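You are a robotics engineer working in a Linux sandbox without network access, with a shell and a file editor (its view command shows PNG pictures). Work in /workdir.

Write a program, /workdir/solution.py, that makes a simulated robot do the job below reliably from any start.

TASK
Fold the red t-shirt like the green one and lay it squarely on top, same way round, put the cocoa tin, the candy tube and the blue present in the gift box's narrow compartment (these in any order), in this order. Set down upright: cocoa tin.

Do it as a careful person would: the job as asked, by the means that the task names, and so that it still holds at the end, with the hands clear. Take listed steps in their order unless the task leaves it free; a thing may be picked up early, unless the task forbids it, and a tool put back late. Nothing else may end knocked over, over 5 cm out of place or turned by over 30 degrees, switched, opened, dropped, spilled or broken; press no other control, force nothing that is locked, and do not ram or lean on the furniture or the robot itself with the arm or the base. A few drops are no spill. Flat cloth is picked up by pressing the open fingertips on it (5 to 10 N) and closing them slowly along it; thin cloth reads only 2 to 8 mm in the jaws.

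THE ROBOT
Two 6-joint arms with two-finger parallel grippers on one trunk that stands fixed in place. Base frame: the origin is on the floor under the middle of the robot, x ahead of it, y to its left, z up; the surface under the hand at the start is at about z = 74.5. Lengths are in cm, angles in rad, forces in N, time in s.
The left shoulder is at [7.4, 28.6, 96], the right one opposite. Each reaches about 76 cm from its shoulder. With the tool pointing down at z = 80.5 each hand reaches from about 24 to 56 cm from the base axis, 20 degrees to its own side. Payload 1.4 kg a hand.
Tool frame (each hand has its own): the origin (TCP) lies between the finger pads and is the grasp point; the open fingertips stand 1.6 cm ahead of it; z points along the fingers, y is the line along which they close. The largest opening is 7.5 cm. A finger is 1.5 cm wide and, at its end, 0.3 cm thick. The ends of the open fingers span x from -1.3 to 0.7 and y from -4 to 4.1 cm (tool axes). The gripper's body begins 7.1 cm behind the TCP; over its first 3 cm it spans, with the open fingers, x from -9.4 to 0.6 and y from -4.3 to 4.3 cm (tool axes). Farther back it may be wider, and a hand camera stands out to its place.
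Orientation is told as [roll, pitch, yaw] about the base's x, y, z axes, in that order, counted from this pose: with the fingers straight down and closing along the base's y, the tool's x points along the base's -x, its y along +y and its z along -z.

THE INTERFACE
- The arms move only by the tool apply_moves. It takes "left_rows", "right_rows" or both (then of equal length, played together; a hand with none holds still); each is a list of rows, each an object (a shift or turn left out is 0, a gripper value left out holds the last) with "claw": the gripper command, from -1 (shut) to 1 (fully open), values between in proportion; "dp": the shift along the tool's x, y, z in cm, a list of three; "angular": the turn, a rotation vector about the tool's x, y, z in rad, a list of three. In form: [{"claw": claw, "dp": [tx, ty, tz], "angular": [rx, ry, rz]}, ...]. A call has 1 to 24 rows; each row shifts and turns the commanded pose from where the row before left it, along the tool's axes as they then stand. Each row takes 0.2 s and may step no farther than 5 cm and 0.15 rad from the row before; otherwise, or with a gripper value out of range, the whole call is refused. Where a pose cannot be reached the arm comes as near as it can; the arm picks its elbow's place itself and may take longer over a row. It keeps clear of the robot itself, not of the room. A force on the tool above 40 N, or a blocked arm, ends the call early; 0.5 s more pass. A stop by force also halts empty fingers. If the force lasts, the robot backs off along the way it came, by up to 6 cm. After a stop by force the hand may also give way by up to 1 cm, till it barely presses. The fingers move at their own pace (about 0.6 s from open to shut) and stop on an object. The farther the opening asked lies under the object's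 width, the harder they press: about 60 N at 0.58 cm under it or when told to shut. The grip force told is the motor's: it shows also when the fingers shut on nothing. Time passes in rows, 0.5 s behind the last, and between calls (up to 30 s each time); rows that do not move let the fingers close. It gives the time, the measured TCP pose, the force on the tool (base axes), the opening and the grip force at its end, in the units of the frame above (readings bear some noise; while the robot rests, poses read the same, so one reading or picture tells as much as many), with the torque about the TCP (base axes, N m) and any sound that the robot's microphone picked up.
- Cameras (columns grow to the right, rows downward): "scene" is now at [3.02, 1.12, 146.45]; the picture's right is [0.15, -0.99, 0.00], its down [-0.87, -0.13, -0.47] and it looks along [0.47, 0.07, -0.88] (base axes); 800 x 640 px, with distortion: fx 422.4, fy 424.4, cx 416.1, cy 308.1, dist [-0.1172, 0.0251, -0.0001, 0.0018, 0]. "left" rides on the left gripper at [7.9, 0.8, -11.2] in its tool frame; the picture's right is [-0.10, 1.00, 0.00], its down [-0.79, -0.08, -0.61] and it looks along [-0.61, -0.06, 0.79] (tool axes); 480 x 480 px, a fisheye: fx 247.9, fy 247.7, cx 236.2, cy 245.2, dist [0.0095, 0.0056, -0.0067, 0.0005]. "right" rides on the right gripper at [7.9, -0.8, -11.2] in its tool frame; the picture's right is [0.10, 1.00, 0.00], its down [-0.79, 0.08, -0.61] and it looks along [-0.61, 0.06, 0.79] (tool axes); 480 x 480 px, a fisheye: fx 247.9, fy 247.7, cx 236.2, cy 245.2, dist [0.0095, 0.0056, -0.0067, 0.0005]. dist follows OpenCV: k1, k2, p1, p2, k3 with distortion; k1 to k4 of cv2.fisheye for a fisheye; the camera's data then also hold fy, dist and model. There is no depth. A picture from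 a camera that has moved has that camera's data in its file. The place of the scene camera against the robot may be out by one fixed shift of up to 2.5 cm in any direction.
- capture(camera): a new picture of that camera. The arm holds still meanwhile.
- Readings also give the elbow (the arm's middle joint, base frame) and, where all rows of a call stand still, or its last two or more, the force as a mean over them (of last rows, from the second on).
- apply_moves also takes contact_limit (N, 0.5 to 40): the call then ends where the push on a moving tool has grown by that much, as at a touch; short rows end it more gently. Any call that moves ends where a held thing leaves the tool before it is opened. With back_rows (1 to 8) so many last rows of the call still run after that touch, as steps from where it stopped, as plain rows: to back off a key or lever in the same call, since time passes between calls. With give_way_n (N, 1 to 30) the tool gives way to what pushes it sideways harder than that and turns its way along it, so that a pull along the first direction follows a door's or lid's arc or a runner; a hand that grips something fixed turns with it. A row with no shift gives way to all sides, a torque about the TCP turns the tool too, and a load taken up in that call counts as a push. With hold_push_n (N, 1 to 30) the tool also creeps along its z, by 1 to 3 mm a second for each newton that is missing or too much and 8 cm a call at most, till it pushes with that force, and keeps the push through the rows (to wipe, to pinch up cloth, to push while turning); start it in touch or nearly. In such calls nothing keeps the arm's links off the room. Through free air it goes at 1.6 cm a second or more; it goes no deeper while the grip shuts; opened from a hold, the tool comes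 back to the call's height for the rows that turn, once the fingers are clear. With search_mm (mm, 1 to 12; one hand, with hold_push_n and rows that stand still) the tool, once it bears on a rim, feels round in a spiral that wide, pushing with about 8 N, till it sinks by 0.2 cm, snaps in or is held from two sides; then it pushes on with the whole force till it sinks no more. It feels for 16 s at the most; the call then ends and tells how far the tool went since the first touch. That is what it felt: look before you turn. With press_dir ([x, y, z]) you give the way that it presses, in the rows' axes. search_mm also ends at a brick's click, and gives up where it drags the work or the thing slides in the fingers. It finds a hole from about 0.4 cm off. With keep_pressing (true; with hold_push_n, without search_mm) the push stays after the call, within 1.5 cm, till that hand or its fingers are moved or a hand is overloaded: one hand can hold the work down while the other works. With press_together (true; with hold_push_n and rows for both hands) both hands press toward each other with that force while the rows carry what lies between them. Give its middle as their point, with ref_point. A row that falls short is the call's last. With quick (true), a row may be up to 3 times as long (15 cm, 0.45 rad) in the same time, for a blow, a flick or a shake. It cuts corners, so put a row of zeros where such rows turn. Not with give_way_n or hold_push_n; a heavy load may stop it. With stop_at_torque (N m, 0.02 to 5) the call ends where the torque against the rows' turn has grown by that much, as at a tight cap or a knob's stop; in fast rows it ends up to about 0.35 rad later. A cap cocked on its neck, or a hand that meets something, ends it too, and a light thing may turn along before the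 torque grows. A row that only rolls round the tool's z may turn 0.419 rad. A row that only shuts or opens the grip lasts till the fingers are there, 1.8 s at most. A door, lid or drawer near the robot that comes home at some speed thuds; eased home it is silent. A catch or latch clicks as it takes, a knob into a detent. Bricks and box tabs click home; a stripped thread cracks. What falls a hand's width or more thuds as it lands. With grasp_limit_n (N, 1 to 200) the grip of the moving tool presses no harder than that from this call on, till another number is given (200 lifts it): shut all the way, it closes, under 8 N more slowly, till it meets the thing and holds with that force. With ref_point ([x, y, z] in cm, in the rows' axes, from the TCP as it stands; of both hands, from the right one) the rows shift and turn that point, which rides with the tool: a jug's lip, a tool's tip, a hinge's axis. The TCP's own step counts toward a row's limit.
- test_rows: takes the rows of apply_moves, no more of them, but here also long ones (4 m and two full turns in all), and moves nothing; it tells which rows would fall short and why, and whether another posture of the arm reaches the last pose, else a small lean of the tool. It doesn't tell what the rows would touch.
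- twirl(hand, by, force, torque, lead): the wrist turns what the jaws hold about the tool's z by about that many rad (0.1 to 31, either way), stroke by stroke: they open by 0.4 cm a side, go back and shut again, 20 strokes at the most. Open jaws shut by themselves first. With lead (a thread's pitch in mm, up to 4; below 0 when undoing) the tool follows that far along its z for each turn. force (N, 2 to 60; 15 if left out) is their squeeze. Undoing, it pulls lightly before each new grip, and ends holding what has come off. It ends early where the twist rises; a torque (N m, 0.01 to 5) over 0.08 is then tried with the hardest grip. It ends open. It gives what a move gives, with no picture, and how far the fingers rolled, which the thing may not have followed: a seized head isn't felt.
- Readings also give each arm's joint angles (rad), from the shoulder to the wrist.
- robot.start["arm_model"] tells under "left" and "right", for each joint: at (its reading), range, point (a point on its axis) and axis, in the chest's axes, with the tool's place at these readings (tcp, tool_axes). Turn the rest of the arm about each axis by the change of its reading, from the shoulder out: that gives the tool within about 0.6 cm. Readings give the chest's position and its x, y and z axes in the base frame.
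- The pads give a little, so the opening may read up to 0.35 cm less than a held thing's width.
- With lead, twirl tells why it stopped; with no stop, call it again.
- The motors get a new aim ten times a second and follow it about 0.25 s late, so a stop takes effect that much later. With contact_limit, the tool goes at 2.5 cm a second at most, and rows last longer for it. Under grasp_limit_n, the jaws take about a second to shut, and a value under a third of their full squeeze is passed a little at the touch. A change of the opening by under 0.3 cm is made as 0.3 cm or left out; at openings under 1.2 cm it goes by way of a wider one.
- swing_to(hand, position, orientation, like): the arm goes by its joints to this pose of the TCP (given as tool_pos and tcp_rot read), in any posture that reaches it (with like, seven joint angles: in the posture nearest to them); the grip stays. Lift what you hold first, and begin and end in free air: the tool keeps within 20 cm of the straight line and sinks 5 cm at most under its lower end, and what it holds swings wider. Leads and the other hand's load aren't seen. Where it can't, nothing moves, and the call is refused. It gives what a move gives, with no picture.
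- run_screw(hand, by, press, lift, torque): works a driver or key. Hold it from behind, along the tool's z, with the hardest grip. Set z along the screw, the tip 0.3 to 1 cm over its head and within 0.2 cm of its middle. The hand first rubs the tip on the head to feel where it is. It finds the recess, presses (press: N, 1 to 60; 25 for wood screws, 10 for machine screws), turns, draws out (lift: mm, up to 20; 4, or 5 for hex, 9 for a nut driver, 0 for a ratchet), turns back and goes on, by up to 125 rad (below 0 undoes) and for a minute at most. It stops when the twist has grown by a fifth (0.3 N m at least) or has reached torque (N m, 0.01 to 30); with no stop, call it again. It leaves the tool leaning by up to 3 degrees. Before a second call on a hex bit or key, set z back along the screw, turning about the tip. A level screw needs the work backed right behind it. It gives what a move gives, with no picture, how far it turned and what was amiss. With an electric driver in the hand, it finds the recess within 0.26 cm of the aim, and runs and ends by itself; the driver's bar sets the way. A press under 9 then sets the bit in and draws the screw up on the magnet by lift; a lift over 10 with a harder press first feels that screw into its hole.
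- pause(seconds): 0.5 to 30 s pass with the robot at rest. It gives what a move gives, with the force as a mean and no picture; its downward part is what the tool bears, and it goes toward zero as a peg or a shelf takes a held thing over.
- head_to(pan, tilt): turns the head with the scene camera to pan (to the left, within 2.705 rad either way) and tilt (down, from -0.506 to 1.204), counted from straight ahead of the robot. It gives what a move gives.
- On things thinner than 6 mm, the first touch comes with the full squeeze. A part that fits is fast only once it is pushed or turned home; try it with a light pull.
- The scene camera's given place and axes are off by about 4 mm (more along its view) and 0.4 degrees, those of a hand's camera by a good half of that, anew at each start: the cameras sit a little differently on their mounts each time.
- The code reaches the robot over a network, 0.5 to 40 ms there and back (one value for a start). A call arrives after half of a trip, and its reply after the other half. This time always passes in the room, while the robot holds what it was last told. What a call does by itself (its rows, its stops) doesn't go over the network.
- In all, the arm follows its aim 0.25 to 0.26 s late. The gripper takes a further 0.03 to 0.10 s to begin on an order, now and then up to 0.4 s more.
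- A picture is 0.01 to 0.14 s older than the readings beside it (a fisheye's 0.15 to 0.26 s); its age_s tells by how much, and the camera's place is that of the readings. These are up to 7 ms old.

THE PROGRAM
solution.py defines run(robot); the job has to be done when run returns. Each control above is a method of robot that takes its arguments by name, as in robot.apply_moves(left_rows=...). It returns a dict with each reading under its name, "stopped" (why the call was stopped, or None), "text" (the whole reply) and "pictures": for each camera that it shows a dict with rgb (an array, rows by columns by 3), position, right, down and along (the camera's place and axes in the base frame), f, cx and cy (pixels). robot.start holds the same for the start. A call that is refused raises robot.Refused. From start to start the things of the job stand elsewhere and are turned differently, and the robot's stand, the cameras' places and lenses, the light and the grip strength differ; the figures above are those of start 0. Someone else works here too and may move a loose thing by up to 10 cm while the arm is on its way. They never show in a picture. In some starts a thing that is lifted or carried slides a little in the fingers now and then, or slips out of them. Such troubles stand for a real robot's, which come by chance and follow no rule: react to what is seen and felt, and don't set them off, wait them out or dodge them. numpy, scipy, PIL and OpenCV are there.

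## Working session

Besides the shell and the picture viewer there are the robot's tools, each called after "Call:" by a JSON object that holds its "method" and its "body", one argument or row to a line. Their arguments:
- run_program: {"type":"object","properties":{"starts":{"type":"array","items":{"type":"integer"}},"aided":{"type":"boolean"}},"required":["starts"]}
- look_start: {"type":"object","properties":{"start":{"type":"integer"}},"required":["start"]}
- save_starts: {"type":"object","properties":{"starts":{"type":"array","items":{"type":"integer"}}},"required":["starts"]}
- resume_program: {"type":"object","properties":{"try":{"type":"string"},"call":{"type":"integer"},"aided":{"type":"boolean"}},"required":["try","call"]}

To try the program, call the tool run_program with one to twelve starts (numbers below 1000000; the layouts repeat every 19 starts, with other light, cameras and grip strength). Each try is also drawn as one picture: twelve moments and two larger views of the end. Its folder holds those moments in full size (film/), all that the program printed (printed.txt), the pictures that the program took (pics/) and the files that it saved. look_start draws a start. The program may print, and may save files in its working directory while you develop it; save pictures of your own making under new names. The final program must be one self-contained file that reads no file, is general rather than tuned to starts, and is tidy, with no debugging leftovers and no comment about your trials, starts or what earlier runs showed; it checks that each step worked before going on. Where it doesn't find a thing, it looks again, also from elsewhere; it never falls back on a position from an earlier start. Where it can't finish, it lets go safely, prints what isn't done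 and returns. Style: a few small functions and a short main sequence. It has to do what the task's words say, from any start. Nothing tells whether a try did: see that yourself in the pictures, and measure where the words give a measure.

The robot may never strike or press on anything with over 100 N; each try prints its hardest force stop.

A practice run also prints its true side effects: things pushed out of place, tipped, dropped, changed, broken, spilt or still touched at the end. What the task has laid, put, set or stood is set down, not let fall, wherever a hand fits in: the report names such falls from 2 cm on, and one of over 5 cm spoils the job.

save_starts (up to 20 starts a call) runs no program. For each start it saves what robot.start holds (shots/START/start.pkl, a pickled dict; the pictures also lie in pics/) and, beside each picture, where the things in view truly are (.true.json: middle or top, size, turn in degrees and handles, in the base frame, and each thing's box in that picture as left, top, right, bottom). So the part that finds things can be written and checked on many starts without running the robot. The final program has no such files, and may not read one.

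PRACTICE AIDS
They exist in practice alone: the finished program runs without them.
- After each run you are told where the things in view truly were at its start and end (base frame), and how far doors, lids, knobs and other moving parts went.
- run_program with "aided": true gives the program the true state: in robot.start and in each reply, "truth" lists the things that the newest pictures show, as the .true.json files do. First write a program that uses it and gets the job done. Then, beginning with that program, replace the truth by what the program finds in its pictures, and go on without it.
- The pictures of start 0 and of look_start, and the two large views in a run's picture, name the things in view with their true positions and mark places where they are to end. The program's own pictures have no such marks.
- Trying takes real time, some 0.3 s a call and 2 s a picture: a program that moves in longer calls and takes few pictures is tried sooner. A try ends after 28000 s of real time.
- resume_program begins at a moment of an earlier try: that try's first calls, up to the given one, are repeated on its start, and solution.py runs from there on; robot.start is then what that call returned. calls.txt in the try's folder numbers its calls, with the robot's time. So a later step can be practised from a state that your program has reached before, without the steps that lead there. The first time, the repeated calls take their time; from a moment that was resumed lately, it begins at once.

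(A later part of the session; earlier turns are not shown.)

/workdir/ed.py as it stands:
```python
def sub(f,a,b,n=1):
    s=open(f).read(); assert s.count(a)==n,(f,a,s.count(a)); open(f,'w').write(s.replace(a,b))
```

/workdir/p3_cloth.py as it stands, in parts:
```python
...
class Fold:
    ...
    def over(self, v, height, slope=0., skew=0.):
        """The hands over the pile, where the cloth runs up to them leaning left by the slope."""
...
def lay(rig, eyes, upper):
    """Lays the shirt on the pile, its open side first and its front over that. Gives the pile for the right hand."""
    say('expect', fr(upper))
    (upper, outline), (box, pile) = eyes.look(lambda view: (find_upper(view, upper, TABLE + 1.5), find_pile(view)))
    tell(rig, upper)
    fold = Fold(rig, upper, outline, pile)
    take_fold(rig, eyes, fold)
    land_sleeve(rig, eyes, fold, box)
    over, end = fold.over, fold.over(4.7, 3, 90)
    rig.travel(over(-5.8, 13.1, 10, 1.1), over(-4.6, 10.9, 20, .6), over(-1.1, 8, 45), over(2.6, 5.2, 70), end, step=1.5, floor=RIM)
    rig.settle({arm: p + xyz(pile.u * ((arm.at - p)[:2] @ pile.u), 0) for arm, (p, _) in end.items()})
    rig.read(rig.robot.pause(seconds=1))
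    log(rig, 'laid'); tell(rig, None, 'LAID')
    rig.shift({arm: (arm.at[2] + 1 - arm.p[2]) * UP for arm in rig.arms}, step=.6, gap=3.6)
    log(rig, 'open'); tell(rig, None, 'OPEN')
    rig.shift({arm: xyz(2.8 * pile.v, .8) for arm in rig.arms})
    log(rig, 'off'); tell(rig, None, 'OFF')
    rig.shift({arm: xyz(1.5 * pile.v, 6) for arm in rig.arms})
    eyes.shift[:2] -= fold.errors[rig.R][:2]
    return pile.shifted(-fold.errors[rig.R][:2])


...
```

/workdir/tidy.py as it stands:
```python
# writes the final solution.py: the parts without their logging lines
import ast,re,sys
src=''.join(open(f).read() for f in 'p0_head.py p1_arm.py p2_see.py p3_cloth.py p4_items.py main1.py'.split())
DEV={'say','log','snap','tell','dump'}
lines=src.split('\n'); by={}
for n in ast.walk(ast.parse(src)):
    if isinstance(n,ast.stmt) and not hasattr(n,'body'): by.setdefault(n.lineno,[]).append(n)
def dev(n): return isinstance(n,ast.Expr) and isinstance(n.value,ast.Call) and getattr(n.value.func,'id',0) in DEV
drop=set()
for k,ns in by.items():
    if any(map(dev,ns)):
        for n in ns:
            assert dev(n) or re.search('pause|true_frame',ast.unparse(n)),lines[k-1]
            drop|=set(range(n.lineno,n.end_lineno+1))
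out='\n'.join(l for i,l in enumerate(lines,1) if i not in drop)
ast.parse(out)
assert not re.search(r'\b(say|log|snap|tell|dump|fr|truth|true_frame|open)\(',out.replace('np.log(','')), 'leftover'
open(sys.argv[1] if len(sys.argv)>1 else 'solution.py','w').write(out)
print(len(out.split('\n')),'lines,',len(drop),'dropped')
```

```bash
cd /workdir; cat p4_items.py
```

```text
# ---------------------------------------------------------------- the gifts

COMPARTMENT, SLOTS = 13.25, (6.1, -.8, -7.6)
STACK_TOP = 81.
FINGER = np.array([[.7, .3, 0], [-1.3, .3, 0], [.6, .9, -3], [-4, .9, -3], [.6, 1.8, -7], [-8, 1.8, -7]])


class Gift:
    """A gift's size, its colours (body, top), whether it has to end upright, and how it was last seen."""

    def __init__(self, name, width, height, sides, colours, upright=False):
        self.name, self.width, self.height, self.colours, self.upright = name, width, height, colours, upright
        self.grip, self.opening = .77 * height, min(width + 2.6, 7.5)
        self.steady = .5 * np.arctan2(width, height)
        self.round = sides > 4
        self.radius = width / 2 / (1 if self.round else np.sqrt(.5))
        self.ring = self.radius * unit((np.arange(sides) + .5) * 2 * np.pi / sides).T
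        self.middle, self.yaw, self.lying, self.dropped, self.failed = None, 0., False, False, []

    @property
    def axis(self):
        return xyz(unit(self.yaw), 0) if self.lying else UP

    def rings(self, middle, yaw, lying):
        """The rims of its foot, of its lid's lower edge and of its top."""
        points = [xyz(p, z) for z in (-self.height / 2, self.height / 2 - .9, self.height / 2) for p in self.ring]
        return middle + Rotation.from_euler('yz', [lying * np.pi / 2, yaw]).apply(points)

    def block(self):
        """The gift as an obstacle: frame, half sizes, rounding and top."""
        if self.lying or not self.round:
            half = (self.height if self.lying else self.width) / 2, self.width / 2
            return Frame(self.middle, self.yaw), half, 0, self.middle[2] + self.width / 2
        return Frame(self.middle, 0), (0, 0), self.radius, self.middle[2] + self.height / 2


def make_gifts():
    return [Gift('cocoa tin', 4.6, 6., 16, ('brown', 'gold'), upright=True),
            Gift('candy tube', 3.6, 7.5, 16, ('stripes', 'white')),
            Gift('blue present', 4.2, 3.6, 4, ('blue', 'blue'))]


def votes_for(view, gift):
    """Where the picture speaks for (1) or against (-1) the gift's body and its top, and where to start looking."""
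    cloth = grown(opened(view.red & ~view.brown & ~grown(view.white, 3), 9), 9)
    body, top = (getattr(view, colour) & view.free & ~cloth for colour in gift.colours)
    seeds = opened(body | top & view.gold, 2)
    size = 7 if view.lens is cv2 else 17
    body = closed(opened(body, 2), size)
    against = view.free & (view.bare | view.pale & ~top) & ~closed(seeds, 2 * size)
    return [own * 1. - (against & ~own) for own in (body, top)], grown(seeds, size)


def likeness(view, votes, rings):
    """The votes within a gift's outline in the picture, the outline's area, and the contrast across it."""
    foot, neck, top = view.pixels(rings).reshape(3, -1, 2).astype(np.float32)
    outline = cv2.convexHull(np.vstack([foot, top]))[:, 0]
    (x0, y0), (x1, y1) = np.clip([outline.min(0), outline.max(0) + 2], 0, view.free.shape[::-1]).astype(int)
    if x1 <= x0 or y1 <= y0:
        return 0, 1, 0
    parts = [(1, np.vstack([foot, neck])), (2, np.vstack([neck, top]))]
    lid, axis = rings[-len(top):].mean(0), rings[-1] - rings[len(top) - 1]
    labels = np.zeros((y1 - y0, x1 - x0), np.uint8)
    for label, points in parts if (view.eye - lid) @ axis > 0 else parts[::-1]:
        cv2.fillConvexPoly(labels, cv2.convexHull((16 * (points - [x0, y0])).astype(np.int32)), label, shift=4)
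    sides = np.roll(outline, -1, 0) - outline
    lengths = np.linalg.norm(sides, axis=1) + 1e-6
    points = outline[:, None] + sides[:, None] * np.linspace(.05, .95, 10)[:, None]
    across = (sides[:, ::-1] * [1.3, -1.3] / lengths[:, None])[:, None]
    inner, outer = (cv2.remap(view.colour, (points + s * across).astype(np.float32), None, cv2.INTER_LINEAR) for s in (-1, 1))
    contrast = np.tanh(np.linalg.norm(inner - outer, axis=2) / .45).mean(1) @ lengths / lengths.sum()
    return sum(vote[y0:y1, x0:x1][labels == k + 1].sum() for k, vote in enumerate(votes)), cv2.contourArea(outline) + 1, contrast


def fit_outline(view, votes, rings_at, first, steps, doubts):
    """The values near the first for which rings_at(values) suit the picture best: score, share of votes, values."""
    x = first = np.array(first, float)
    area = likeness(view, votes, rings_at(x))[1]

    def score(x):
        votes_in, _, contrast = likeness(view, votes, rings_at(x))
        return votes_in / area + contrast * (scale < .4) - .02 * np.sum(((x - first) / doubts) ** 2)

    for scale in (1, .5, .3, .15, .07):
        best = score(x)
        for _ in range(6):
            before = best
            for step in scale * np.vstack([steps, np.negative(steps)]):
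                if (value := score(x + step)) > best:
                    x, best = x + step, value
            if best == before:
                break
    votes_in, final, contrast = likeness(view, votes, rings_at(x))
    return best * area + (final - area) * contrast, votes_in / final, x


def find_gift(view, gift, wall):
    """Looks for the gift in the picture and notes how it stands. Tells whether it is there."""
    votes, seeds = votes_for(view, gift)
    _, _, stats, centres = cv2.connectedComponentsWithStats(seeds.astype(np.uint8))
    fits = []
    for k in 1 + np.argsort(-stats[1:, 4])[:6]:
        spot = hit(view.eye, view.rays([centres[k]]), TABLE + 2.5)[0]
        area = (gift.width * view.K[0, 0] / np.linalg.norm(xyz(spot, TABLE + 2.5) - view.eye)) ** 2
        if not (15 < spot[0] < 77 and wall - 1 < spot[1] < 30 and .3 < stats[k, 4] / area < 7):
            continue
        poses = [(False, 0)] + [(True, yaw) for yaw in rad([0, 90, 180, 270])] if gift.round else [(False, 0), (False, .8)]
        for lying, yaw in poses:
            z = TABLE + (gift.width if lying else gift.height) / 2
            sight = xyz(spot, z) - view.eye
            steps = [[1, 0, 0, 0], [0, 1, 0, 0], [*1.5 * sight / np.linalg.norm(sight), 0], [0, 0, 0, .4]]
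            score, share, x = fit_outline(view, votes, lambda x: gift.rings(x[:3], x[3], lying), [*spot, z, yaw],
                                          steps[:3 if gift.round and not lying else 4], [9, 9, .2, 9])
            rings = gift.rings(x[:3], x[3], lying)
            own, wide = (likeness(view, [votes[0] > 0] * 2, x[:3] + scale * (rings - x[:3]))[0] for scale in (1.15, 2))
            fits.append((score / area - .1 * lying - 3 * (wide - own) / (own + 1), share, x[:3], x[3], lying))
    fits.sort(key=lambda fit: -fit[0])
    say('find', gift.name, *['%.2f %.2f %s %d %d;' % (a, q, b.round(1), np.degrees(c), d) for a, q, b, c, d in fits[:2]])
    if not fits or fits[0][0] < 1.4 or fits[0][1] < .05:
        return False
    gift.middle, gift.yaw, gift.lying = fits[0][2:]
    return True


def refind_gift(view, gift):
    """Corrects the gift's place by a hand camera's picture. Tells whether it is still about there."""
    axes = Rotation.align_vectors([gift.middle - view.eye], [UP])[0].as_matrix()
    _, share, x = fit_outline(view, votes_for(view, gift)[0], lambda x: gift.rings(gift.middle + axes @ x[:3], gift.yaw + x[3], gift.lying),
                              np.zeros(4), np.diag([1, 1, .8, .2])[:3 if gift.round and not gift.lying else 4], [2, 2, .8, .3])
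    say('refind', gift.name, round(share, 2), (axes @ x[:3]).round(1), np.degrees(x[3]).round())
    if share < .3 or np.linalg.norm(x[:3]) > 3:
        return False
    gift.middle, gift.yaw = gift.middle + axes @ x[:3], gift.yaw + x[3]
    return True


def in_hand(view, arm, gift, held):
    """The rims, in the tool's axes, of a gift that has to end upright and may have slid between the pads."""
    if not gift.upright:
        return held

    def slid(x):
        return (held - [0, 0, -1.2]) @ turned([0, x[2], 0]).T + [x[0], x[3], x[1] - 1.2]

    _, share, x = fit_outline(view, votes_for(view, gift)[0], lambda x: arm.at + slid(x) @ arm.axes.T, np.zeros(4),
                              np.vstack([np.diag([.8, .8, .15, .3]), [-.6, .8, 0, 0], [-.4, 0, .15, 0]]), [1.2, 1.2, .2, .25])
    say('in hand', round(share, 2), x.round(2))
    return slid(x) if share > .3 else held


def box_blocks(box):
    """The box's walls and the shirts in it as obstacles."""
    walls = [(17.8, 0, .3, 12.5), (8.8, 0, .3, 12.5), (-17.8, 0, .3, 12.5), (0, 12.3, 18, .3), (0, -12.3, 18, .3)]
    return ([(Frame(box(u, v), box.yaw), half, 0, RIM) for u, v, *half in walls]
            + [(Frame(box(-4.9, 0), box.yaw), (11.5, 10), 0, STACK_TOP)])


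def distance(points, radii, blocks):
    """The least distance of balls from the blocks."""
    return min((beyond(np.c_[beyond(np.abs(frame.local(points)) - half) - rounding, points[:, 2] - top]) - radii).min()
               for frame, half, rounding, top in blocks)


def clearance(rig, p, angles, gap, blocks):
    """How clear of everything (cm) the right hand is in this pose."""
    R = tool(angles)
    fingers = np.vstack([FINGER + [0, gap / 2, 0], (FINGER + [0, gap / 2, 0]) * [1, -1, 1]])
    balls, room = shape('right', p, R)
    points = np.vstack([p + fingers @ R.T, balls[BODY]])
    clear = distance(points, np.r_[np.full(len(fingers), -.5), RADII[BODY]], blocks)
    platform = beyond(np.c_[points[:len(fingers), 0] - 17, points[:len(fingers), 2] - 87]).min()
    return min(clear, 2 * platform, 1 + 2 * max(room[0], 0), 2 - 2 * rig.lacks({rig.R: (p, R)}, TABLE - .5).max())


def grasp_point(gift, middle, angles, axis=UP):
    """Where the fingertips are when they hold the gift."""
    return middle + (gift.grip - gift.height / 2) * axis + tool(angles) @ [.5, 0, 1.1]


def leeway(rig, p, angles, gap, blocks):
    """The least clearance on the way to that pose along the fingers."""
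    return min(clearance(rig, p - back * tool(angles)[:, 2], angles, gap, blocks) for back in (0, 4, 8))


def takes(rig, gift, blocks):
    """The ways to take the gift: merit, the hand's angles, and the hand's tilt once the gift is upright."""
    outward = heading(gift.middle[:2] - BASE['right'])
    period = np.pi if gift.lying else np.pi / 2
    yaws = rad(np.arange(-100, 101, 10)) if gift.round and not gift.lying else (gift.yaw - outward) % period - np.arange(-1, 3) * period
    return [(leeway(rig, grasp_point(gift, gift.middle, angles, gift.axis), angles, gift.opening, blocks) - .3 * abs(yaw)
             - sum(np.linalg.norm(angles - tried) < .3 for tried in gift.failed),
             angles, tilt + gift.lying * np.pi / 2 * np.cos(angles[0] - gift.yaw))
            for yaw in yaws if abs(yaw) < 2 for tilt in rad(np.arange(-55 * gift.lying, 51, 5)) for angles in [np.array([outward + yaw, tilt, 0])]]


def puts(rig, gift, blocks, spot, yaws, tilts):
    """The ways to stand the gift on the spot: merit, the hand's angles, and the spot."""
    middle = spot + gift.height / 2 * UP
    return [(leeway(rig, grasp_point(gift, middle, angles), angles, gift.width + 1.6, blocks), angles, spot)
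            for yaw in yaws for tilt in tilts for angles in [np.array([yaw, tilt, 0])]]


def pairing(gift, starts, ends):
    """The best take and put that leave the gift about upright: merit, angles, angles and spot."""
    return max(((min(a, b) + .1 * max(a, b) - .5 * abs(put[1]) - .7 * abs(put[1] - tilt) / gift.steady, take, put, spot)
                for a, take, tilt in starts for b, put, spot in ends if abs(put[1] - tilt) <= gift.steady),
               key=lambda plan: plan[0], default=(-99, None, None, None))


def free_slot(gift, blocks, box):
    """The gift's spot in the compartment. The tall gifts fill it from the far side, so that none passes over another."""
    spots = [box(COMPARTMENT, v, BOX_FLOOR) for v in (SLOTS if gift.round else SLOTS[::-1])]
    return max(spots, key=lambda spot: min(distance(spot[None], gift.width / 2, blocks), 1))


def plan_gift(rig, gift, blocks, box):
    """The best move of the gift into its slot or else to a place from where it can be taken there."""
    starts = takes(rig, gift, blocks)
    ends = [(merit - abs(put[0] - box.yaw), put, spot) for merit, put, spot in
            puts(rig, gift, blocks, free_slot(gift, blocks, box), box.yaw + rad([-10, 0, 10, 20, 30]), rad(np.arange(0, 51, 5)))]
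    plan = pairing(gift, starts, ends)
    best, put, _ = max(ends, key=lambda end: end[0])
    if plan[0] > min(best, 1.5) - 1.2:
        return plan
    tilt = max(starts, key=lambda start: start[0] - .5 * abs(start[2] - put[1]))[2]
    ends = []
    for spot in (np.array([x, y, TABLE]) for x in range(32, 57, 4) for y in np.arange(rig.wall + 6, 15, 3)):
        if distance(spot[None], gift.radius + 2.5, blocks) > 0 and abs(box.local(spot)[1]) > 12:
            yaws = heading(spot[:2] - BASE['right']) + rad([-30, 0, 30] if tilt >= 0 else [-90, -60, 60, 90])
            again = max(puts(rig, gift, blocks, spot, yaws if tilt >= 0 else yaws[:1] + np.pi / 2, [put[1]]), key=lambda end: end[0])
            ends += [(min(merit, again[0]) - .01 * np.linalg.norm(spot - gift.middle), angles, spot) for merit, angles, _ in
                     puts(rig, gift, blocks, spot, [again[1][0]] if tilt >= 0 else yaws, [tilt])]
    detour = pairing(gift, starts, ends)
    return (detour[0] - 1,) + detour[1:] if detour[0] > plan[0] + .7 else plan


def carry_height(held, stops, blocks):
    """By how much the stops (point, angles) must rise for the hand and the points it holds to pass over everything."""
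    poses = [(p + (q - p) * t, tool(a + (b - a) * t)) for (p, a), (q, b) in zip(stops, stops[1:]) for t in np.linspace(0, 1, 9)]
    points = np.vstack([np.vstack([p + held @ R.T, shape('right', p, R)[0]]) for p, R in poses])
    radii = np.tile(np.r_[np.zeros(len(held)), RADII], len(poses))
    sag = np.tile(np.r_[np.full(len(held), 2.5), np.full(len(RADII), 1.)], len(poses))
    return next((rise for rise in range(5, 14) if distance(points + (rise - sag)[:, None] * UP, radii, blocks) > 1.6), 14)


def take_gift(rig, eyes, gift, take):
    """Grips the gift where the hand's camera shows it. Gives its rims in the tool's axes."""
    R = rig.R

    def before(back):
        return grasp_point(gift, gift.middle, take, gift.axis) - back * tool(take)[:, 2]

    high = max(before(8)[2], 90)
    rig.travel({R: (xyz(R.p, max(R.p[2], high)), R.angles)}, {R: (xyz(before(8), high), take)}, {R: (before(8), take)}, gap=gift.opening)
    for back in (4, 0):
        if not refind_gift(eyes.view(R.side), gift):
            raise Trouble(f'the {gift.name} is no longer where it was')
        if gift.lying or not gift.round:
            take[0] += (gift.yaw - take[0] + np.pi / 4) % (np.pi / 2) - np.pi / 4
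        rig.steer(R, before(back), take)
    rig.jaws([R], 0., grasp_limit_n=20)
    log(rig, 'grip', [R]); say('   want', before(0).round(1))
    if abs(R.width - gift.width) > .7:
        raise Trouble('missed the ' + gift.name)
    return (gift.rings(gift.middle, gift.yaw, gift.lying) - R.at) @ R.axes


def resting(gift, held, axes, spot):
    """Where the fingertips are when the gift that they hold in these axes rests on the spot."""
    rims = held @ axes.T
    return spot - xyz(rims[:2 * len(gift.ring)].mean(0), rims[:, 2].min())


def leaning(gift, held, axes, yaw):
    """By how much (rad) the top of the gift that is held in these axes leans toward the yaw."""
    return np.arcsin(np.clip((axes @ (held[-1] - held[len(gift.ring) - 1]))[:2] @ unit(yaw) / gift.height, -1, 1))


def lower(rig, p, angles):
    """Lowers the hand until what it holds rests, as it should with the fingertips at p. Tells whether it got there."""
    R = rig.R
    rig.steer(R, p + 3.6 * UP, angles)
    rig.steer(R, p + 1.2 * UP, angles, 5)
    if R.at[2] < p[2] + 2.1:
        rig.shift({R: (p[2] - 1 - R.at[2]) * UP}, step=.6)
    log(rig, 'set', [R]); say('   want', p.round(1))
    return R.at[2] < p[2] + 1.7


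def set_down(rig, eyes, gift, held, spot, angles, box):
    """Stands the gift on the spot, by what the hand's camera shows of it and of the box."""
    R = rig.R
    hover = R.p, R.angles
    for tries_left in (2, 1, 0):
        view = eyes.view(R.side)
        rims = in_hand(view, R, gift, held)
        fix = in_compartment(box, spot) and fix_hand(R, view, view.rims(), lambda points: off_rims(box.local(points)), RIM, 1.)
        shift, turn = fix or (np.zeros(3), np.eye(3))
        lean = leaning(gift, rims, turn @ tool(angles), angles[0])
        righted = angles + [0, np.clip(lean - np.clip(lean, -.5 * gift.steady, .5 * gift.steady), -.3, .15), 0]
        if lower(rig, resting(gift, rims, turn @ tool(righted), spot) - shift, righted):
            if gift.upright:
                lean = leaning(gift, in_hand(eyes.view(R.side), R, gift, rims), turn @ R.axes, angles[0])
            say('   lean', np.degrees(lean).round(), np.degrees(righted - angles).round())
            if not gift.upright or abs(lean) < 1.25 * gift.steady or not tries_left:
                return
        say('RETRY set')
        rig.travel({R: (xyz(R.p, hover[0][2]), R.angles)}, {R: hover}, step=2)
    raise Trouble(f'the {gift.name} does not go down')


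def move_gift(rig, eyes, gift, plan, blocks, box):
    """Carries the gift to the plan's spot, or back to where it was if it cannot be set down there."""
    R = rig.R
    _, take, put, spot = plan
    say('plan', gift.name, round(plan[0], 1), np.degrees(take[:2]).round(), np.degrees(put[:2]).round(), box.local(spot).round(1))
    held = take_gift(rig, eyes, gift, take)
    stops = [(R.at, angles_of(R.axes)), (resting(gift, held, tool(put), spot), put)]
    if in_compartment(box, spot):
        beside = xyz(box.v * (np.clip(box.local(R.p)[1], -16, 16) - box.local(spot)[1]), 0)
        stops.insert(1, (stops[1][0] + beside, (take + 2 * put) / 3))
    rise = carry_height(held, stops, blocks)
    say('   rise', rise)
    way = [{R: (p + rise * UP, angles)} for p, angles in stops]
    try:
        rig.travel(*way, step=2.2, weights=(1, 3, 3))
        set_down(rig, eyes, gift, held, spot, put, box)
        gift.dropped = False
    except Trouble as trouble:
        log(rig, 'TROUBLE', [R]); say(trouble)
        if R.width < gift.width - 1 or 'left the tool' in str(trouble):
            gift.dropped = True
        else:
            rig.travel({R: (xyz(R.p, way[-1][R][0][2]), R.angles)}, *way[-2::-1], step=2.2)
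            lower(rig, *stops[0])
        raise
    finally:
        rig.move({R: [(None, None, gift.width + 1.8)]}, rows=3)
        rig.shift({R: -5 * R.R[:, 2] + 2 * UP}, step=2)
    gift.middle = spot + gift.height / 2 * UP


def in_compartment(box, point):
    return np.all(np.abs(box.local(point) - [COMPARTMENT, 0]) < [4.2, 12])


def find_gifts(rig, eyes, gifts):
    """The gifts that are to be seen; the right hand's camera helps to look for those that the head's misses."""
    def views():
        yield from eyes.scenes()
        for x, y in (34, -30), (44, -32), (46, -14):
            rig.travel({rig.R: ((x, y, 98), [0, 0, 0])})
            yield eyes.view('right').hide_hand(rig.R)

    seen = []
    for view in views():
        seen += [gift for gift in gifts if gift not in seen and find_gift(view, gift, rig.wall)]
        if len(seen) == len(gifts):
            break
    return seen


def pack_all(rig, eyes, box):
    """Moves gifts until a look shows them all set down in the compartment. Gives the names of those that are not."""
    gifts = make_gifts()
    rig.spare[0] = .12
    for moves_left in range(12, -1, -1):
        seen = find_gifts(rig, eyes, gifts)
        loose = [gift for gift in seen if not in_compartment(box, gift.middle) or gift.dropped or gift.upright and gift.lying]
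        blocks = {gift: box_blocks(box) + [other.block() for other in seen if other is not gift] for gift in loose}
        plans = {gift: plan_gift(rig, gift, blocks[gift], box) for gift in loose}
        gift = max(loose, key=lambda gift: plans[gift][0], default=None)
        if not gift or plans[gift][0] < -3.5 or not moves_left:
            return [gift.name for gift in gifts if gift in loose or gift not in seen]
        try:
            move_gift(rig, eyes, gift, plans[gift], blocks[gift], box)
        except Trouble as trouble:
            log(rig, 'RETRY', [rig.R]); say(trouble); snap(rig, 'right')
            gift.failed.append(plans[gift][1])
            rig.jaws([rig.R], gift.opening)
```

```bash
cd /workdir; python - <<'E'
from ed import sub
sub('p3_cloth.py',"fold.over(4.7, 3, 90)","fold.over(4.2, 3, 90)")
sub('p3_cloth.py',"over(2.6, 5.2, 70)","over(2.3, 5.4, 70)")
sub('tidy.py',"ast.parse(out)\n","""L=out.split('\\n')
for n in ast.walk(ast.parse(out)):
    if isinstance(n,ast.ExceptHandler) and n.name and not any(isinstance(m,ast.Name) and m.id==n.name for b in n.body for m in ast.walk(b)):
        L[n.lineno-1]=L[n.lineno-1].replace(' as '+n.name,'')
out='\\n'.join(L)
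""")
E
python tidy.py; python -m pyflakes solution.py 2>&1 | head; grep -n "except" solution.py; tail -32 solution.py
```

```text
1308 lines, 51 dropped
python3.13: No module named pyflakes
234:        except self.robot.Refused as refusal:
530:            except Trouble as trouble:
768:    except Trouble:
1226:    except Trouble as trouble:
1273:        except Trouble:
1285:        except Trouble:
1303:    except (Trouble, robot.Refused) as trouble:


# ---------------------------------------------------------------- the job

def retried(step, rig, eyes, *facts):
    """Runs a step of the folding; after trouble it lets go and begins that step anew, with a fresh look."""
    for _ in range(2):
        try:
            return step(rig, eyes, *facts)
        except Trouble:
            rig.let_go()
    return step(rig, eyes, *facts)


def run(robot):
    rig = Rig(robot)
    eyes = Eyes(rig)
    undone = ['the red t-shirt', 'the gifts']
    try:
        eyes.look(lambda view: survey(eyes, view))
        upper = retried(half_fold, rig, eyes)
        upper = retried(side_fold, rig, eyes, upper)
        pile = retried(lay, rig, eyes, upper)
        pat(rig, pile)
        off, box = eyes.look(lambda view: (check_shirt(view, pile), find_box(view, pile.shifted(4.9 * pile.u))))
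        undone = [f'the red t-shirt (an edge is {off:.1f} cm off)'] * int(off > 2.5) + ['the gifts']
        undone[-1:] = pack_all(rig, eyes, box)
    except (Trouble, robot.Refused) as trouble:
        print('Stopped:', trouble)
        with suppress(Trouble):
            rig.let_go()
    print('Not done: ' + ', '.join(undone) if undone else 'Done.')
```

Call:
{"method": "run_program", "body": {
  "starts": [100,101,102,103,104,105,106,107,108,109,110,111]
}}

```text
start 100: the program ran to its end; ended at 316 s after 200 calls; force stops 0; side effects: none; picture: runs/050_start100/film.png
truly, at the start (base frame, cm): red t-shirt middle [49.6, 28.3, 74.7], its own corners (two of the hem, then the upper outer ends) [[28.8, 8.8, 74.7], [24.5, 41.8, 74.7], [57.8, 54.8, 74.8], [64.2, 4.7, 74.8]], the middle of its top edge [69.7, 30.9, 74.7], 100% lying open; cocoa tin middle [51.7, -40.6, 77.5], turned -66.0 degrees; gift box's narrow compartment top [59.5, -18.3, 74.9], turned -100.0 degrees; candy tube middle [22.4, -26.8, 78.2], turned 59.0 degrees; blue present middle [42.7, -37.9, 76.3], turned -86.0 degrees; folded green t-shirt middle [41.6, -15.0, 75.9], turned -101.0 degrees; flat gift box middle [46.5, -15.9, 76.0], turned -100.0 degrees
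truly, at the end (base frame, cm): red t-shirt middle [40.2, -14.5, 78.3], its own corners (two of the hem, then the upper outer ends) [[49.6, -16.1, 77.1], [44.7, -14.1, 77.4], [43.1, -10.3, 77.1], [39.7, -14.7, 77.5]], the middle of its top edge [50.7, -16.9, 77.9], 25% lying open; cocoa tin middle [60.2, -12.7, 77.9], turned -63.0 degrees; gift box's narrow compartment top [59.5, -18.3, 74.9], turned -100.0 degrees; candy tube middle [59.5, -19.2, 78.6], turned -51.0 degrees; blue present middle [58.0, -25.8, 76.7], turned -102.0 degrees; folded green t-shirt middle [41.7, -15.0, 75.9], turned -101.0 degrees; flat gift box middle [46.5, -15.9, 76.0], turned -100.0 degrees
Done.

start 101: the program ran to its end; ended at 382 s after 242 calls; force stops 0; side effects: none; picture: runs/050_start101/film.png
truly, at the start (base frame, cm): red t-shirt middle [48.3, 29.6, 74.7], its own corners (two of the hem, then the upper outer ends) [[22.6, 17.3, 74.7], [28.5, 50.1, 74.7], [64.1, 52.4, 74.8], [55.1, 2.7, 74.8]], the middle of its top edge [68.3, 26.0, 74.7], 100% lying open; cocoa tin middle [29.7, -40.2, 77.5], turned 3.0 degrees; gift box's narrow compartment top [55.5, -14.9, 74.9], turned -95.0 degrees; candy tube middle [35.6, -32.3, 78.2], turned 63.0 degrees; blue present middle [51.0, -41.0, 76.3], turned -109.0 degrees; folded green t-shirt middle [37.4, -13.3, 75.9], turned -96.0 degrees; flat gift box middle [42.3, -13.7, 76.0], turned -95.0 degrees
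truly, at the end (base frame, cm): red t-shirt middle [36.6, -12.7, 78.2], its own corners (two of the hem, then the upper outer ends) [[46.3, -10.6, 78.0], [45.5, -12.5, 77.1], [36.7, -7.4, 77.1], [36.3, -17.3, 77.8]], the middle of its top edge [47.4, -14.8, 78.1], 26% lying open; cocoa tin middle [55.5, -14.4, 77.9], turned 22.0 degrees; gift box's narrow compartment top [55.4, -14.6, 74.9], turned -95.0 degrees; candy tube middle [56.0, -8.3, 78.6], turned 64.0 degrees; blue present middle [54.8, -21.4, 76.7], turned -94.0 degrees; folded green t-shirt middle [37.4, -13.1, 75.9], turned -95.0 degrees; flat gift box middle [42.2, -13.5, 76.0], turned -95.0 degrees
Done.

start 102: the program ran to its end; ended at 315 s after 202 calls; force stops 0; side effects: none; picture: runs/050_start102/film.png
truly, at the start (base frame, cm): red t-shirt middle [47.9, 31.0, 74.7], its own corners (two of the hem, then the upper outer ends) [[22.7, 17.7, 74.7], [27.2, 50.7, 74.7], [62.7, 54.5, 74.8], [55.9, 4.5, 74.8]], the middle of its top edge [68.0, 28.3, 74.7], 100% lying open; cocoa tin middle [24.0, -39.3, 77.5], turned 88.0 degrees; gift box's narrow compartment top [54.0, -17.9, 74.9], turned -87.0 degrees; candy tube middle [39.7, -40.9, 78.2], turned 132.0 degrees; blue present middle [48.9, -38.9, 76.3], turned -140.0 degrees; folded green t-shirt middle [35.8, -19.1, 75.9], turned -87.0 degrees; flat gift box middle [40.7, -18.7, 76.0], turned -87.0 degrees
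truly, at the end (base frame, cm): red t-shirt middle [35.2, -18.9, 78.4], its own corners (two of the hem, then the upper outer ends) [[44.8, -13.3, 78.5], [40.8, -19.5, 78.1], [34.6, -14.6, 77.1], [35.4, -20.8, 77.6]], the middle of its top edge [46.0, -18.9, 77.4], 26% lying open; cocoa tin middle [53.7, -18.9, 77.9], turned 88.0 degrees; gift box's narrow compartment top [54.0, -17.9, 74.9], turned -87.0 degrees; candy tube middle [53.5, -12.3, 78.6], turned 144.0 degrees; blue present middle [54.2, -25.7, 76.7], turned -87.0 degrees; folded green t-shirt middle [35.9, -19.0, 75.9], turned -87.0 degrees; flat gift box middle [40.7, -18.7, 76.0], turned -87.0 degrees
Done.

start 103: the program ran to its end; ended at 443 s after 269 calls; force stops 0; side effects: none; picture: runs/050_start103/film.png
truly, at the start (base frame, cm): red t-shirt middle [46.8, 29.0, 74.7], its own corners (two of the hem, then the upper outer ends) [[24.1, 11.7, 74.7], [23.2, 45.0, 74.7], [57.6, 54.6, 74.8], [59.0, 4.1, 74.8]], the middle of its top edge [67.1, 29.6, 74.7], 100% lying open; cocoa tin middle [47.7, -40.4, 77.5], turned -120.0 degrees; gift box's narrow compartment top [61.8, -12.8, 74.9], turned -73.0 degrees; candy tube middle [25.7, -38.3, 78.2], turned 20.0 degrees; blue present middle [40.2, -39.4, 76.3], turned -79.0 degrees; folded green t-shirt middle [44.4, -18.1, 75.9], turned -74.0 degrees; flat gift box middle [49.1, -16.6, 76.0], turned -73.0 degrees
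truly, at the end (base frame, cm): red t-shirt middle [43.2, -18.4, 78.3], its own corners (two of the hem, then the upper outer ends) [[50.5, -12.9, 77.9], [53.1, -16.3, 77.2], [42.8, -14.1, 77.1], [46.7, -22.2, 78.5]], the middle of its top edge [53.4, -15.3, 77.5], 25% lying open; cocoa tin middle [61.9, -12.8, 77.9], turned 62.0 degrees; gift box's narrow compartment top [61.8, -12.8, 74.9], turned -73.0 degrees; candy tube middle [60.4, -6.7, 78.6], turned 107.0 degrees; blue present middle [64.4, -19.9, 76.7], turned 17.0 degrees; folded green t-shirt middle [44.5, -18.1, 75.9], turned -74.0 degrees; flat gift box middle [49.1, -16.6, 76.0], turned -73.0 degrees
Done.

start 104: the program ran to its end; ended at 317 s after 204 calls; force stops 0; side effects: none; picture: runs/050_start104/film.png
truly, at the start (base frame, cm): red t-shirt middle [52.1, 31.6, 74.7], its own corners (two of the hem, then the upper outer ends) [[31.5, 11.9, 74.7], [26.9, 44.9, 74.7], [60.0, 58.1, 74.8], [66.9, 8.2, 74.8]], the middle of its top edge [72.2, 34.4, 74.7], 100% lying open; cocoa tin middle [33.7, -32.9, 77.5], turned -52.0 degrees; gift box's narrow compartment top [64.0, -11.3, 74.9], turned -95.0 degrees; candy tube middle [54.4, -32.6, 78.2], turned 80.0 degrees; blue present middle [47.0, -31.7, 76.3], turned 43.0 degrees; folded green t-shirt middle [45.9, -9.7, 75.9], turned -96.0 degrees; flat gift box middle [50.8, -10.1, 76.0], turned -95.0 degrees
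truly, at the end (base frame, cm): red t-shirt middle [44.7, -9.8, 78.3], its own corners (two of the hem, then the upper outer ends) [[51.0, -7.1, 79.0], [50.4, -14.8, 78.4], [49.0, -5.4, 77.1], [46.5, -12.0, 78.2]], the middle of its top edge [54.8, -10.1, 77.1], 25% lying open; cocoa tin middle [63.1, -11.9, 77.9], turned -24.0 degrees; gift box's narrow compartment top [64.0, -11.3, 74.9], turned -95.0 degrees; candy tube middle [63.8, -5.3, 78.6], turned 99.0 degrees; blue present middle [63.2, -18.1, 76.7], turned 88.0 degrees
Done.

start 105: the program ran to its end; ended at 331 s after 212 calls; force stops 0; side effects: none; picture: runs/050_start105/film.png
truly, at the start (base frame, cm): red t-shirt middle [45.0, 30.3, 74.7], its own corners (two of the hem, then the upper outer ends) [[21.3, 14.4, 74.7], [22.5, 47.7, 74.7], [57.4, 55.1, 74.8], [55.6, 4.7, 74.8]], the middle of its top edge [65.3, 29.6, 74.7], 100% lying open; cocoa tin middle [21.1, -32.1, 77.5], turned 86.0 degrees; gift box's narrow compartment top [48.3, -9.9, 74.9], turned -89.0 degrees; candy tube middle [37.9, -28.5, 78.2], turned 172.0 degrees; blue present middle [46.2, -35.1, 76.3], turned -108.0 degrees; folded green t-shirt middle [30.1, -10.2, 75.9], turned -90.0 degrees; flat gift box middle [35.0, -10.1, 76.0], turned -89.0 degrees
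truly, at the end (base frame, cm): red t-shirt middle [29.1, -9.0, 78.4], its own corners (two of the hem, then the upper outer ends) [[37.7, -4.6, 77.7], [35.6, -10.5, 77.8], [27.6, -3.3, 77.1], [32.1, -10.8, 78.4]], the middle of its top edge [38.9, -9.2, 77.1], 23% lying open; cocoa tin middle [48.3, -10.4, 77.9], turned 58.0 degrees; gift box's narrow compartment top [48.3, -9.9, 74.9], turned -89.0 degrees; candy tube middle [48.3, -3.7, 78.6], turned 173.0 degrees; blue present middle [48.4, -17.7, 76.7], turned 178.0 degrees; folded green t-shirt middle [30.1, -10.2, 75.9], turned -90.0 degrees; flat gift box middle [35.0, -10.1, 76.0], turned -89.0 degrees
Done.

start 106: the program ran to its end; ended at 332 s after 212 calls; force stops 0; side effects: none; picture: runs/050_start106/film.png
truly, at the start (base frame, cm): red t-shirt middle [47.8, 33.8, 74.7], its own corners (two of the hem, then the upper outer ends) [[23.4, 19.2, 74.7], [26.1, 52.3, 74.7], [61.3, 58.0, 74.8], [57.2, 7.8, 74.8]], the middle of its top edge [68.0, 32.2, 74.7], 100% lying open; cocoa tin middle [25.0, -34.4, 77.5], turned 103.0 degrees; gift box's narrow compartment top [56.3, -12.6, 74.9], turned -97.0 degrees; candy tube middle [32.9, -34.2, 78.2], turned -83.0 degrees; blue present middle [53.6, -36.7, 76.3], turned -22.0 degrees; folded green t-shirt middle [38.3, -10.5, 75.9], turned -97.0 degrees; flat gift box middle [43.2, -11.0, 76.0], turned -97.0 degrees
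truly, at the end (base frame, cm): red t-shirt middle [37.2, -9.1, 78.3], its own corners (two of the hem, then the upper outer ends) [[45.6, -6.6, 77.8], [43.6, -13.7, 78.5], [40.5, -7.3, 77.1], [39.4, -13.2, 78.0]], the middle of its top edge [47.4, -9.9, 77.1], 25% lying open; cocoa tin middle [55.8, -13.0, 77.9], turned 134.0 degrees; gift box's narrow compartment top [56.3, -12.6, 74.9], turned -97.0 degrees; candy tube middle [57.0, -6.0, 78.6], turned -53.0 degrees; blue present middle [55.2, -19.3, 76.7], turned -7.0 degrees; folded green t-shirt middle [38.3, -10.5, 75.9], turned -97.0 degrees; flat gift box middle [43.2, -11.0, 76.0], turned -97.0 degrees
Done.

start 107: the program ran to its end; ended at 338 s after 213 calls; force stops 0; side effects: none; picture: runs/050_start107/film.png
truly, at the start (base frame, cm): red t-shirt middle [57.6, 34.0, 74.7], its own corners (two of the hem, then the upper outer ends) [[33.2, 19.3, 74.7], [35.8, 52.5, 74.7], [71.0, 58.3, 74.8], [67.1, 8.0, 74.8]], the middle of its top edge [77.8, 32.5, 74.7], 100% lying open; cocoa tin middle [33.1, -38.5, 77.5], turned 88.0 degrees; gift box's narrow compartment top [66.2, -15.6, 74.9], turned -79.0 degrees; candy tube middle [39.5, -41.2, 78.2], turned 111.0 degrees; blue present middle [53.7, -40.6, 76.3], turned 122.0 degrees; folded green t-shirt middle [48.4, -19.1, 75.9], turned -79.0 degrees; flat gift box middle [53.2, -18.1, 76.0], turned -79.0 degrees
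truly, at the end (base frame, cm): red t-shirt middle [46.9, -18.3, 78.2], its own corners (two of the hem, then the upper outer ends) [[54.9, -9.9, 78.1], [56.9, -18.9, 77.1], [47.0, -15.5, 77.1], [49.9, -22.9, 78.0]], the middle of its top edge [57.7, -16.0, 77.8], 27% lying open; cocoa tin middle [64.7, -16.4, 77.9], turned 145.0 degrees; gift box's narrow compartment top [66.0, -15.7, 74.9], turned -79.0 degrees; candy tube middle [64.6, -9.6, 78.6], turned 140.0 degrees; blue present middle [67.6, -22.1, 76.7], turned -147.0 degrees; folded green t-shirt middle [48.1, -19.0, 75.9], turned -79.0 degrees
Done.

start 108: the program ran to its end; ended at 309 s after 199 calls; force stops 0; side effects: none; picture: runs/050_start108/film.png
truly, at the start (base frame, cm): red t-shirt middle [52.5, 29.9, 74.7], its own corners (two of the hem, then the upper outer ends) [[29.9, 12.5, 74.7], [28.8, 45.8, 74.7], [63.2, 55.5, 74.8], [64.8, 5.1, 74.8]], the middle of its top edge [72.8, 30.6, 74.7], 100% lying open; cocoa tin middle [30.6, -29.6, 77.5], turned -38.0 degrees; gift box's narrow compartment top [57.6, -7.7, 74.9], turned -91.0 degrees; candy tube middle [41.5, -25.8, 78.2], turned -18.0 degrees; blue present middle [48.4, -25.4, 76.3], turned -111.0 degrees; folded green t-shirt middle [39.5, -7.3, 75.9], turned -92.0 degrees; flat gift box middle [44.4, -7.3, 76.0], turned -91.0 degrees
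truly, at the end (base frame, cm): red t-shirt middle [38.8, -6.6, 78.3], its own corners (two of the hem, then the upper outer ends) [[48.1, -0.1, 78.9], [43.3, -7.4, 78.3], [40.3, -0.3, 77.1], [41.9, -9.3, 77.9]], the middle of its top edge [49.0, -7.3, 77.3], 24% lying open; cocoa tin middle [57.5, -8.7, 77.9], turned 0.0 degrees; gift box's narrow compartment top [57.7, -7.7, 74.9], turned -91.0 degrees; candy tube middle [57.5, -1.5, 78.6], turned -26.0 degrees; blue present middle [57.3, -15.3, 76.7], turned -94.0 degrees; folded green t-shirt middle [39.5, -7.2, 75.9], turned -92.0 degrees
Done.

start 109: the program ran to its end; ended at 360 s after 226 calls; force stops 0; side effects: none; picture: runs/050_start109/film.png
truly, at the start (base frame, cm): red t-shirt middle [54.1, 32.3, 74.7], its own corners (two of the hem, then the upper outer ends) [[30.1, 16.9, 74.7], [31.9, 50.1, 74.7], [66.9, 56.8, 74.8], [64.2, 6.4, 74.8]], the middle of its top edge [74.4, 31.2, 74.7], 100% lying open; cocoa tin middle [53.6, -35.0, 77.5], turned 94.0 degrees; gift box's narrow compartment top [68.0, -10.5, 74.9], turned -83.0 degrees; candy tube middle [29.4, -20.3, 78.2], turned 56.0 degrees; blue present middle [31.1, -31.9, 76.3], turned -124.0 degrees; folded green t-shirt middle [50.0, -12.7, 75.9], turned -84.0 degrees; flat gift box middle [54.9, -12.1, 76.0], turned -83.0 degrees
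truly, at the end (base frame, cm): red t-shirt middle [49.4, -13.4, 78.2], its own corners (two of the hem, then the upper outer ends) [[54.7, -8.8, 78.2], [59.2, -11.2, 77.8], [50.8, -7.4, 77.1], [52.7, -16.6, 77.9]], the middle of its top edge [60.0, -11.8, 78.2], 25% lying open; cocoa tin middle [67.1, -11.3, 77.9], turned 105.0 degrees; gift box's narrow compartment top [68.0, -10.5, 74.9], turned -83.0 degrees; candy tube middle [66.3, -4.5, 78.6], turned 17.0 degrees; blue present middle [69.6, -17.7, 76.7], turned -63.0 degrees
Done.

start 110: the program ran to its end; ended at 323 s after 208 calls; force stops 0; side effects: none; picture: runs/050_start110/film.png
truly, at the start (base frame, cm): red t-shirt middle [52.0, 33.0, 74.7], its own corners (two of the hem, then the upper outer ends) [[26.9, 19.5, 74.7], [31.2, 52.5, 74.7], [66.6, 56.6, 74.8], [60.1, 6.5, 74.8]], the middle of its top edge [72.1, 30.4, 74.7], 100% lying open; cocoa tin middle [50.7, -32.7, 77.5], turned -89.0 degrees; gift box's narrow compartment top [60.1, -13.5, 74.9], turned -89.0 degrees; candy tube middle [39.4, -33.3, 78.2], turned 152.0 degrees; blue present middle [30.5, -30.9, 76.3], turned 41.0 degrees; folded green t-shirt middle [42.0, -13.7, 75.9], turned -90.0 degrees; flat gift box middle [46.9, -13.6, 76.0], turned -89.0 degrees
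truly, at the end (base frame, cm): red t-shirt middle [40.5, -13.1, 78.4], its own corners (two of the hem, then the upper outer ends) [[48.3, -15.2, 78.3], [49.2, -12.0, 77.1], [42.1, -10.0, 77.1], [39.0, -14.5, 77.7]], the middle of its top edge [51.6, -13.9, 78.0], 23% lying open; cocoa tin middle [59.7, -14.1, 77.9], turned -86.0 degrees; gift box's narrow compartment top [60.1, -13.5, 74.9], turned -89.0 degrees; candy tube middle [59.4, -7.5, 78.6], turned 156.0 degrees; blue present middle [60.5, -20.8, 76.7], turned -1.0 degrees; folded green t-shirt middle [42.0, -13.7, 75.9], turned -90.0 degrees; flat gift box middle [46.9, -13.6, 76.0], turned -89.0 degrees
Done.

start 111: the program ran to its end; ended at 360 s after 220 calls; force stops 0; side effects: none; picture: runs/050_start111/film.png
truly, at the start (base frame, cm): red t-shirt middle [53.6, 21.2, 74.7], its own corners (two of the hem, then the upper outer ends) [[32.2, 2.3, 74.7], [28.9, 35.4, 74.7], [62.5, 47.4, 74.8], [67.5, -2.8, 74.8]], the middle of its top edge [73.8, 23.2, 74.7], 100% lying open; cocoa tin middle [33.8, -44.0, 77.5], turned 58.0 degrees; gift box's narrow compartment top [65.6, -24.5, 74.9], turned -104.0 degrees; candy tube middle [56.2, -45.7, 78.2], turned -141.0 degrees; blue present middle [43.4, -45.0, 76.3], turned -163.0 degrees; folded green t-shirt middle [47.9, -20.2, 75.9], turned -104.0 degrees; flat gift box middle [52.7, -21.4, 76.0], turned -104.0 degrees
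truly, at the end (base frame, cm): red t-shirt middle [46.7, -20.3, 78.4], its own corners (two of the hem, then the upper outer ends) [[57.7, -20.6, 77.1], [52.8, -25.5, 77.9], [49.0, -19.3, 77.1], [46.6, -21.0, 77.7]], the middle of its top edge [56.8, -23.3, 77.2], 28% lying open; cocoa tin middle [65.2, -24.9, 77.9], turned 82.0 degrees; gift box's narrow compartment top [65.6, -24.5, 74.9], turned -104.0 degrees; candy tube middle [66.8, -18.6, 78.6], turned -147.0 degrees; blue present middle [63.7, -31.7, 76.7], turned -102.0 degrees; folded green t-shirt middle [47.9, -20.2, 75.9], turned -104.0 degrees
Done.
```

```bash
cd /workdir; mkdir -p old/050; cp p*.py main*.py solution.py old/050/; cat ext.py; python ext.py -v 050; python fin.py v/f.png 6 10 79 $(ls -d runs/050_* | sort -t t -k3 -n)
```

```text
# ext.py RUN... : extents of the red packet in the true green frame, from the last scene picture (camera calibrated on the box)
import sys,re,pickle,json,glob,os
from tl import *
say=lambda *a:None
exec(open('p0_head.py').read()); exec(open('p2_see.py').read())
verbose='-v' in sys.argv
for r in [a for a in sys.argv[1:] if a!='-v']:
  rows=[]
  for d in sorted(glob.glob(f'runs/{r}_*'),key=lambda d:int(d.split('start')[1])):
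    n=int(d.split('start')[1]); fs=sorted(glob.glob(d+'/pics/*scene.png'))
    T={t['name']:t for t in json.load(open(f'shots/{n%19}/pics/000_scene.true.json'))['things']}
    G,B=(Frame(T[k]['centre'],rad(T[k]['yaw']+90)) for k in ('folded green t-shirt','flat gift box'))
    cast=colour_cast(load(fs[0]))
    v=View(load(fs[:2][-1]),cast); rays=v.rims()
    rays=thinned(rays[np.abs(off_rims(B.local(hit(v.eye,rays,RIM))))<2.5],400)
    cal=robust_fit(lambda x:off_rims(B.local(hit(v.eye+x,rays,RIM))),[0,0,-1],[2,2,2])[0]
    v=View(load(fs[-1]),cast,cal)
    rays=v.rims(); rays=thinned(rays[np.abs(off_rims(B.local(hit(v.eye,rays,RIM))))<2.5],400)
    v.eye[:2]+=robust_fit(lambda x:off_rims(B.local(hit(v.eye+[*x,0],rays,RIM))),[0,0],[1,1])[0]
    p=G.local(v.outline(largest(opened(v.red&~v.brown|v.red,3)),78.3)); p=p[(p[:,0]<13.2)&(np.abs(p[:,1])<13.5)]
    u,w=p.T
    side=lambda s:np.polyfit(u[(s*w>6)&(np.abs(u+1)<7)],w[(s*w>6)&(np.abs(u+1)<7)],1)
    l,rr=side(1),side(-1)
    c,sz,a=cv2.minAreaRect(p.astype(np.float32)); a=(a+45)%90-45
    row=[u.min(),u.max(),w.min(),w.max(),np.ptp(u),np.ptp(w),rr[1],l[1],np.degrees(rr[0]),np.degrees(l[0]),a,min(sz),cv2.contourArea(cv2.convexHull(p.astype(np.float32)))/np.prod(sz)*10]
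    rows.append(row)
    if verbose: print('%4d'%n,' '.join('%5.1f'%x for x in row))
  print(r,'  umin  umax  vmin  vmax   len   wid  Rmid  Lmid  Rang  Lang  rect rectw fill')
  for f in (np.mean,np.std): print('    ',' '.join('%5.1f'%x for x in f(rows,0)))
 100 -11.7   9.9  -9.4   9.1  21.6  18.5  -9.2   8.8   1.6  -1.3  -1.0  18.5   9.3
 101 -11.0  12.2  -9.3   9.9  23.3  19.2  -9.1   9.0   1.0  -8.0  -2.3  19.1   9.0
 102 -10.5  12.7  -9.8   9.3  23.2  19.1  -9.4   8.8  -1.5  -4.8  -5.0  19.1   9.0
 103 -11.8  10.7  -9.1   8.8  22.5  17.9  -8.9   8.4   1.4  -1.4  -1.6  17.8   9.4
 104 -11.2  10.5  -9.7   8.9  21.7  18.6  -9.5   8.6  -0.1   2.8   0.7  18.7   9.2
 105 -11.0  10.1  -7.9   9.7  21.2  17.6  -7.6   9.4  -0.5  -1.3   0.9  17.6   9.3
 106 -12.2  10.7  -8.8   9.9  22.9  18.7  -7.8   9.6  -8.4  -2.7  -7.6  17.7   9.4
 107 -12.2  12.2  -9.0  10.1  24.4  19.2  -8.7   9.6  -2.8  -3.8  -4.2  18.7   9.3
 108 -11.4  11.0  -8.4   9.8  22.4  18.1  -8.1   8.8   1.2   6.4   2.3  17.6   9.0
 109 -11.0  12.1  -9.8   8.1  23.0  17.9  -9.6   7.6  -1.6   2.5   3.0  17.7   9.0
 110 -12.0  10.6  -8.6   9.0  22.6  17.6  -7.8   8.2  -4.2  -7.2  -4.3  16.6   9.1
 111 -10.9  10.0 -11.5   9.6  20.9  21.1 -11.0   9.1  -6.3  -1.9  -2.9  20.8   9.1
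050   umin  umax  vmin  vmax   len   wid  Rmid  Lmid  Rang  Lang  rect rectw fill
     -11.4  11.1  -9.3   9.4  22.5  18.6  -8.9   8.8  -1.7  -1.7  -1.8  18.3   9.2
       0.5   0.9   0.9   0.6   0.9   0.9   0.9   0.6   3.1   4.0   3.0   1.0   0.2
```

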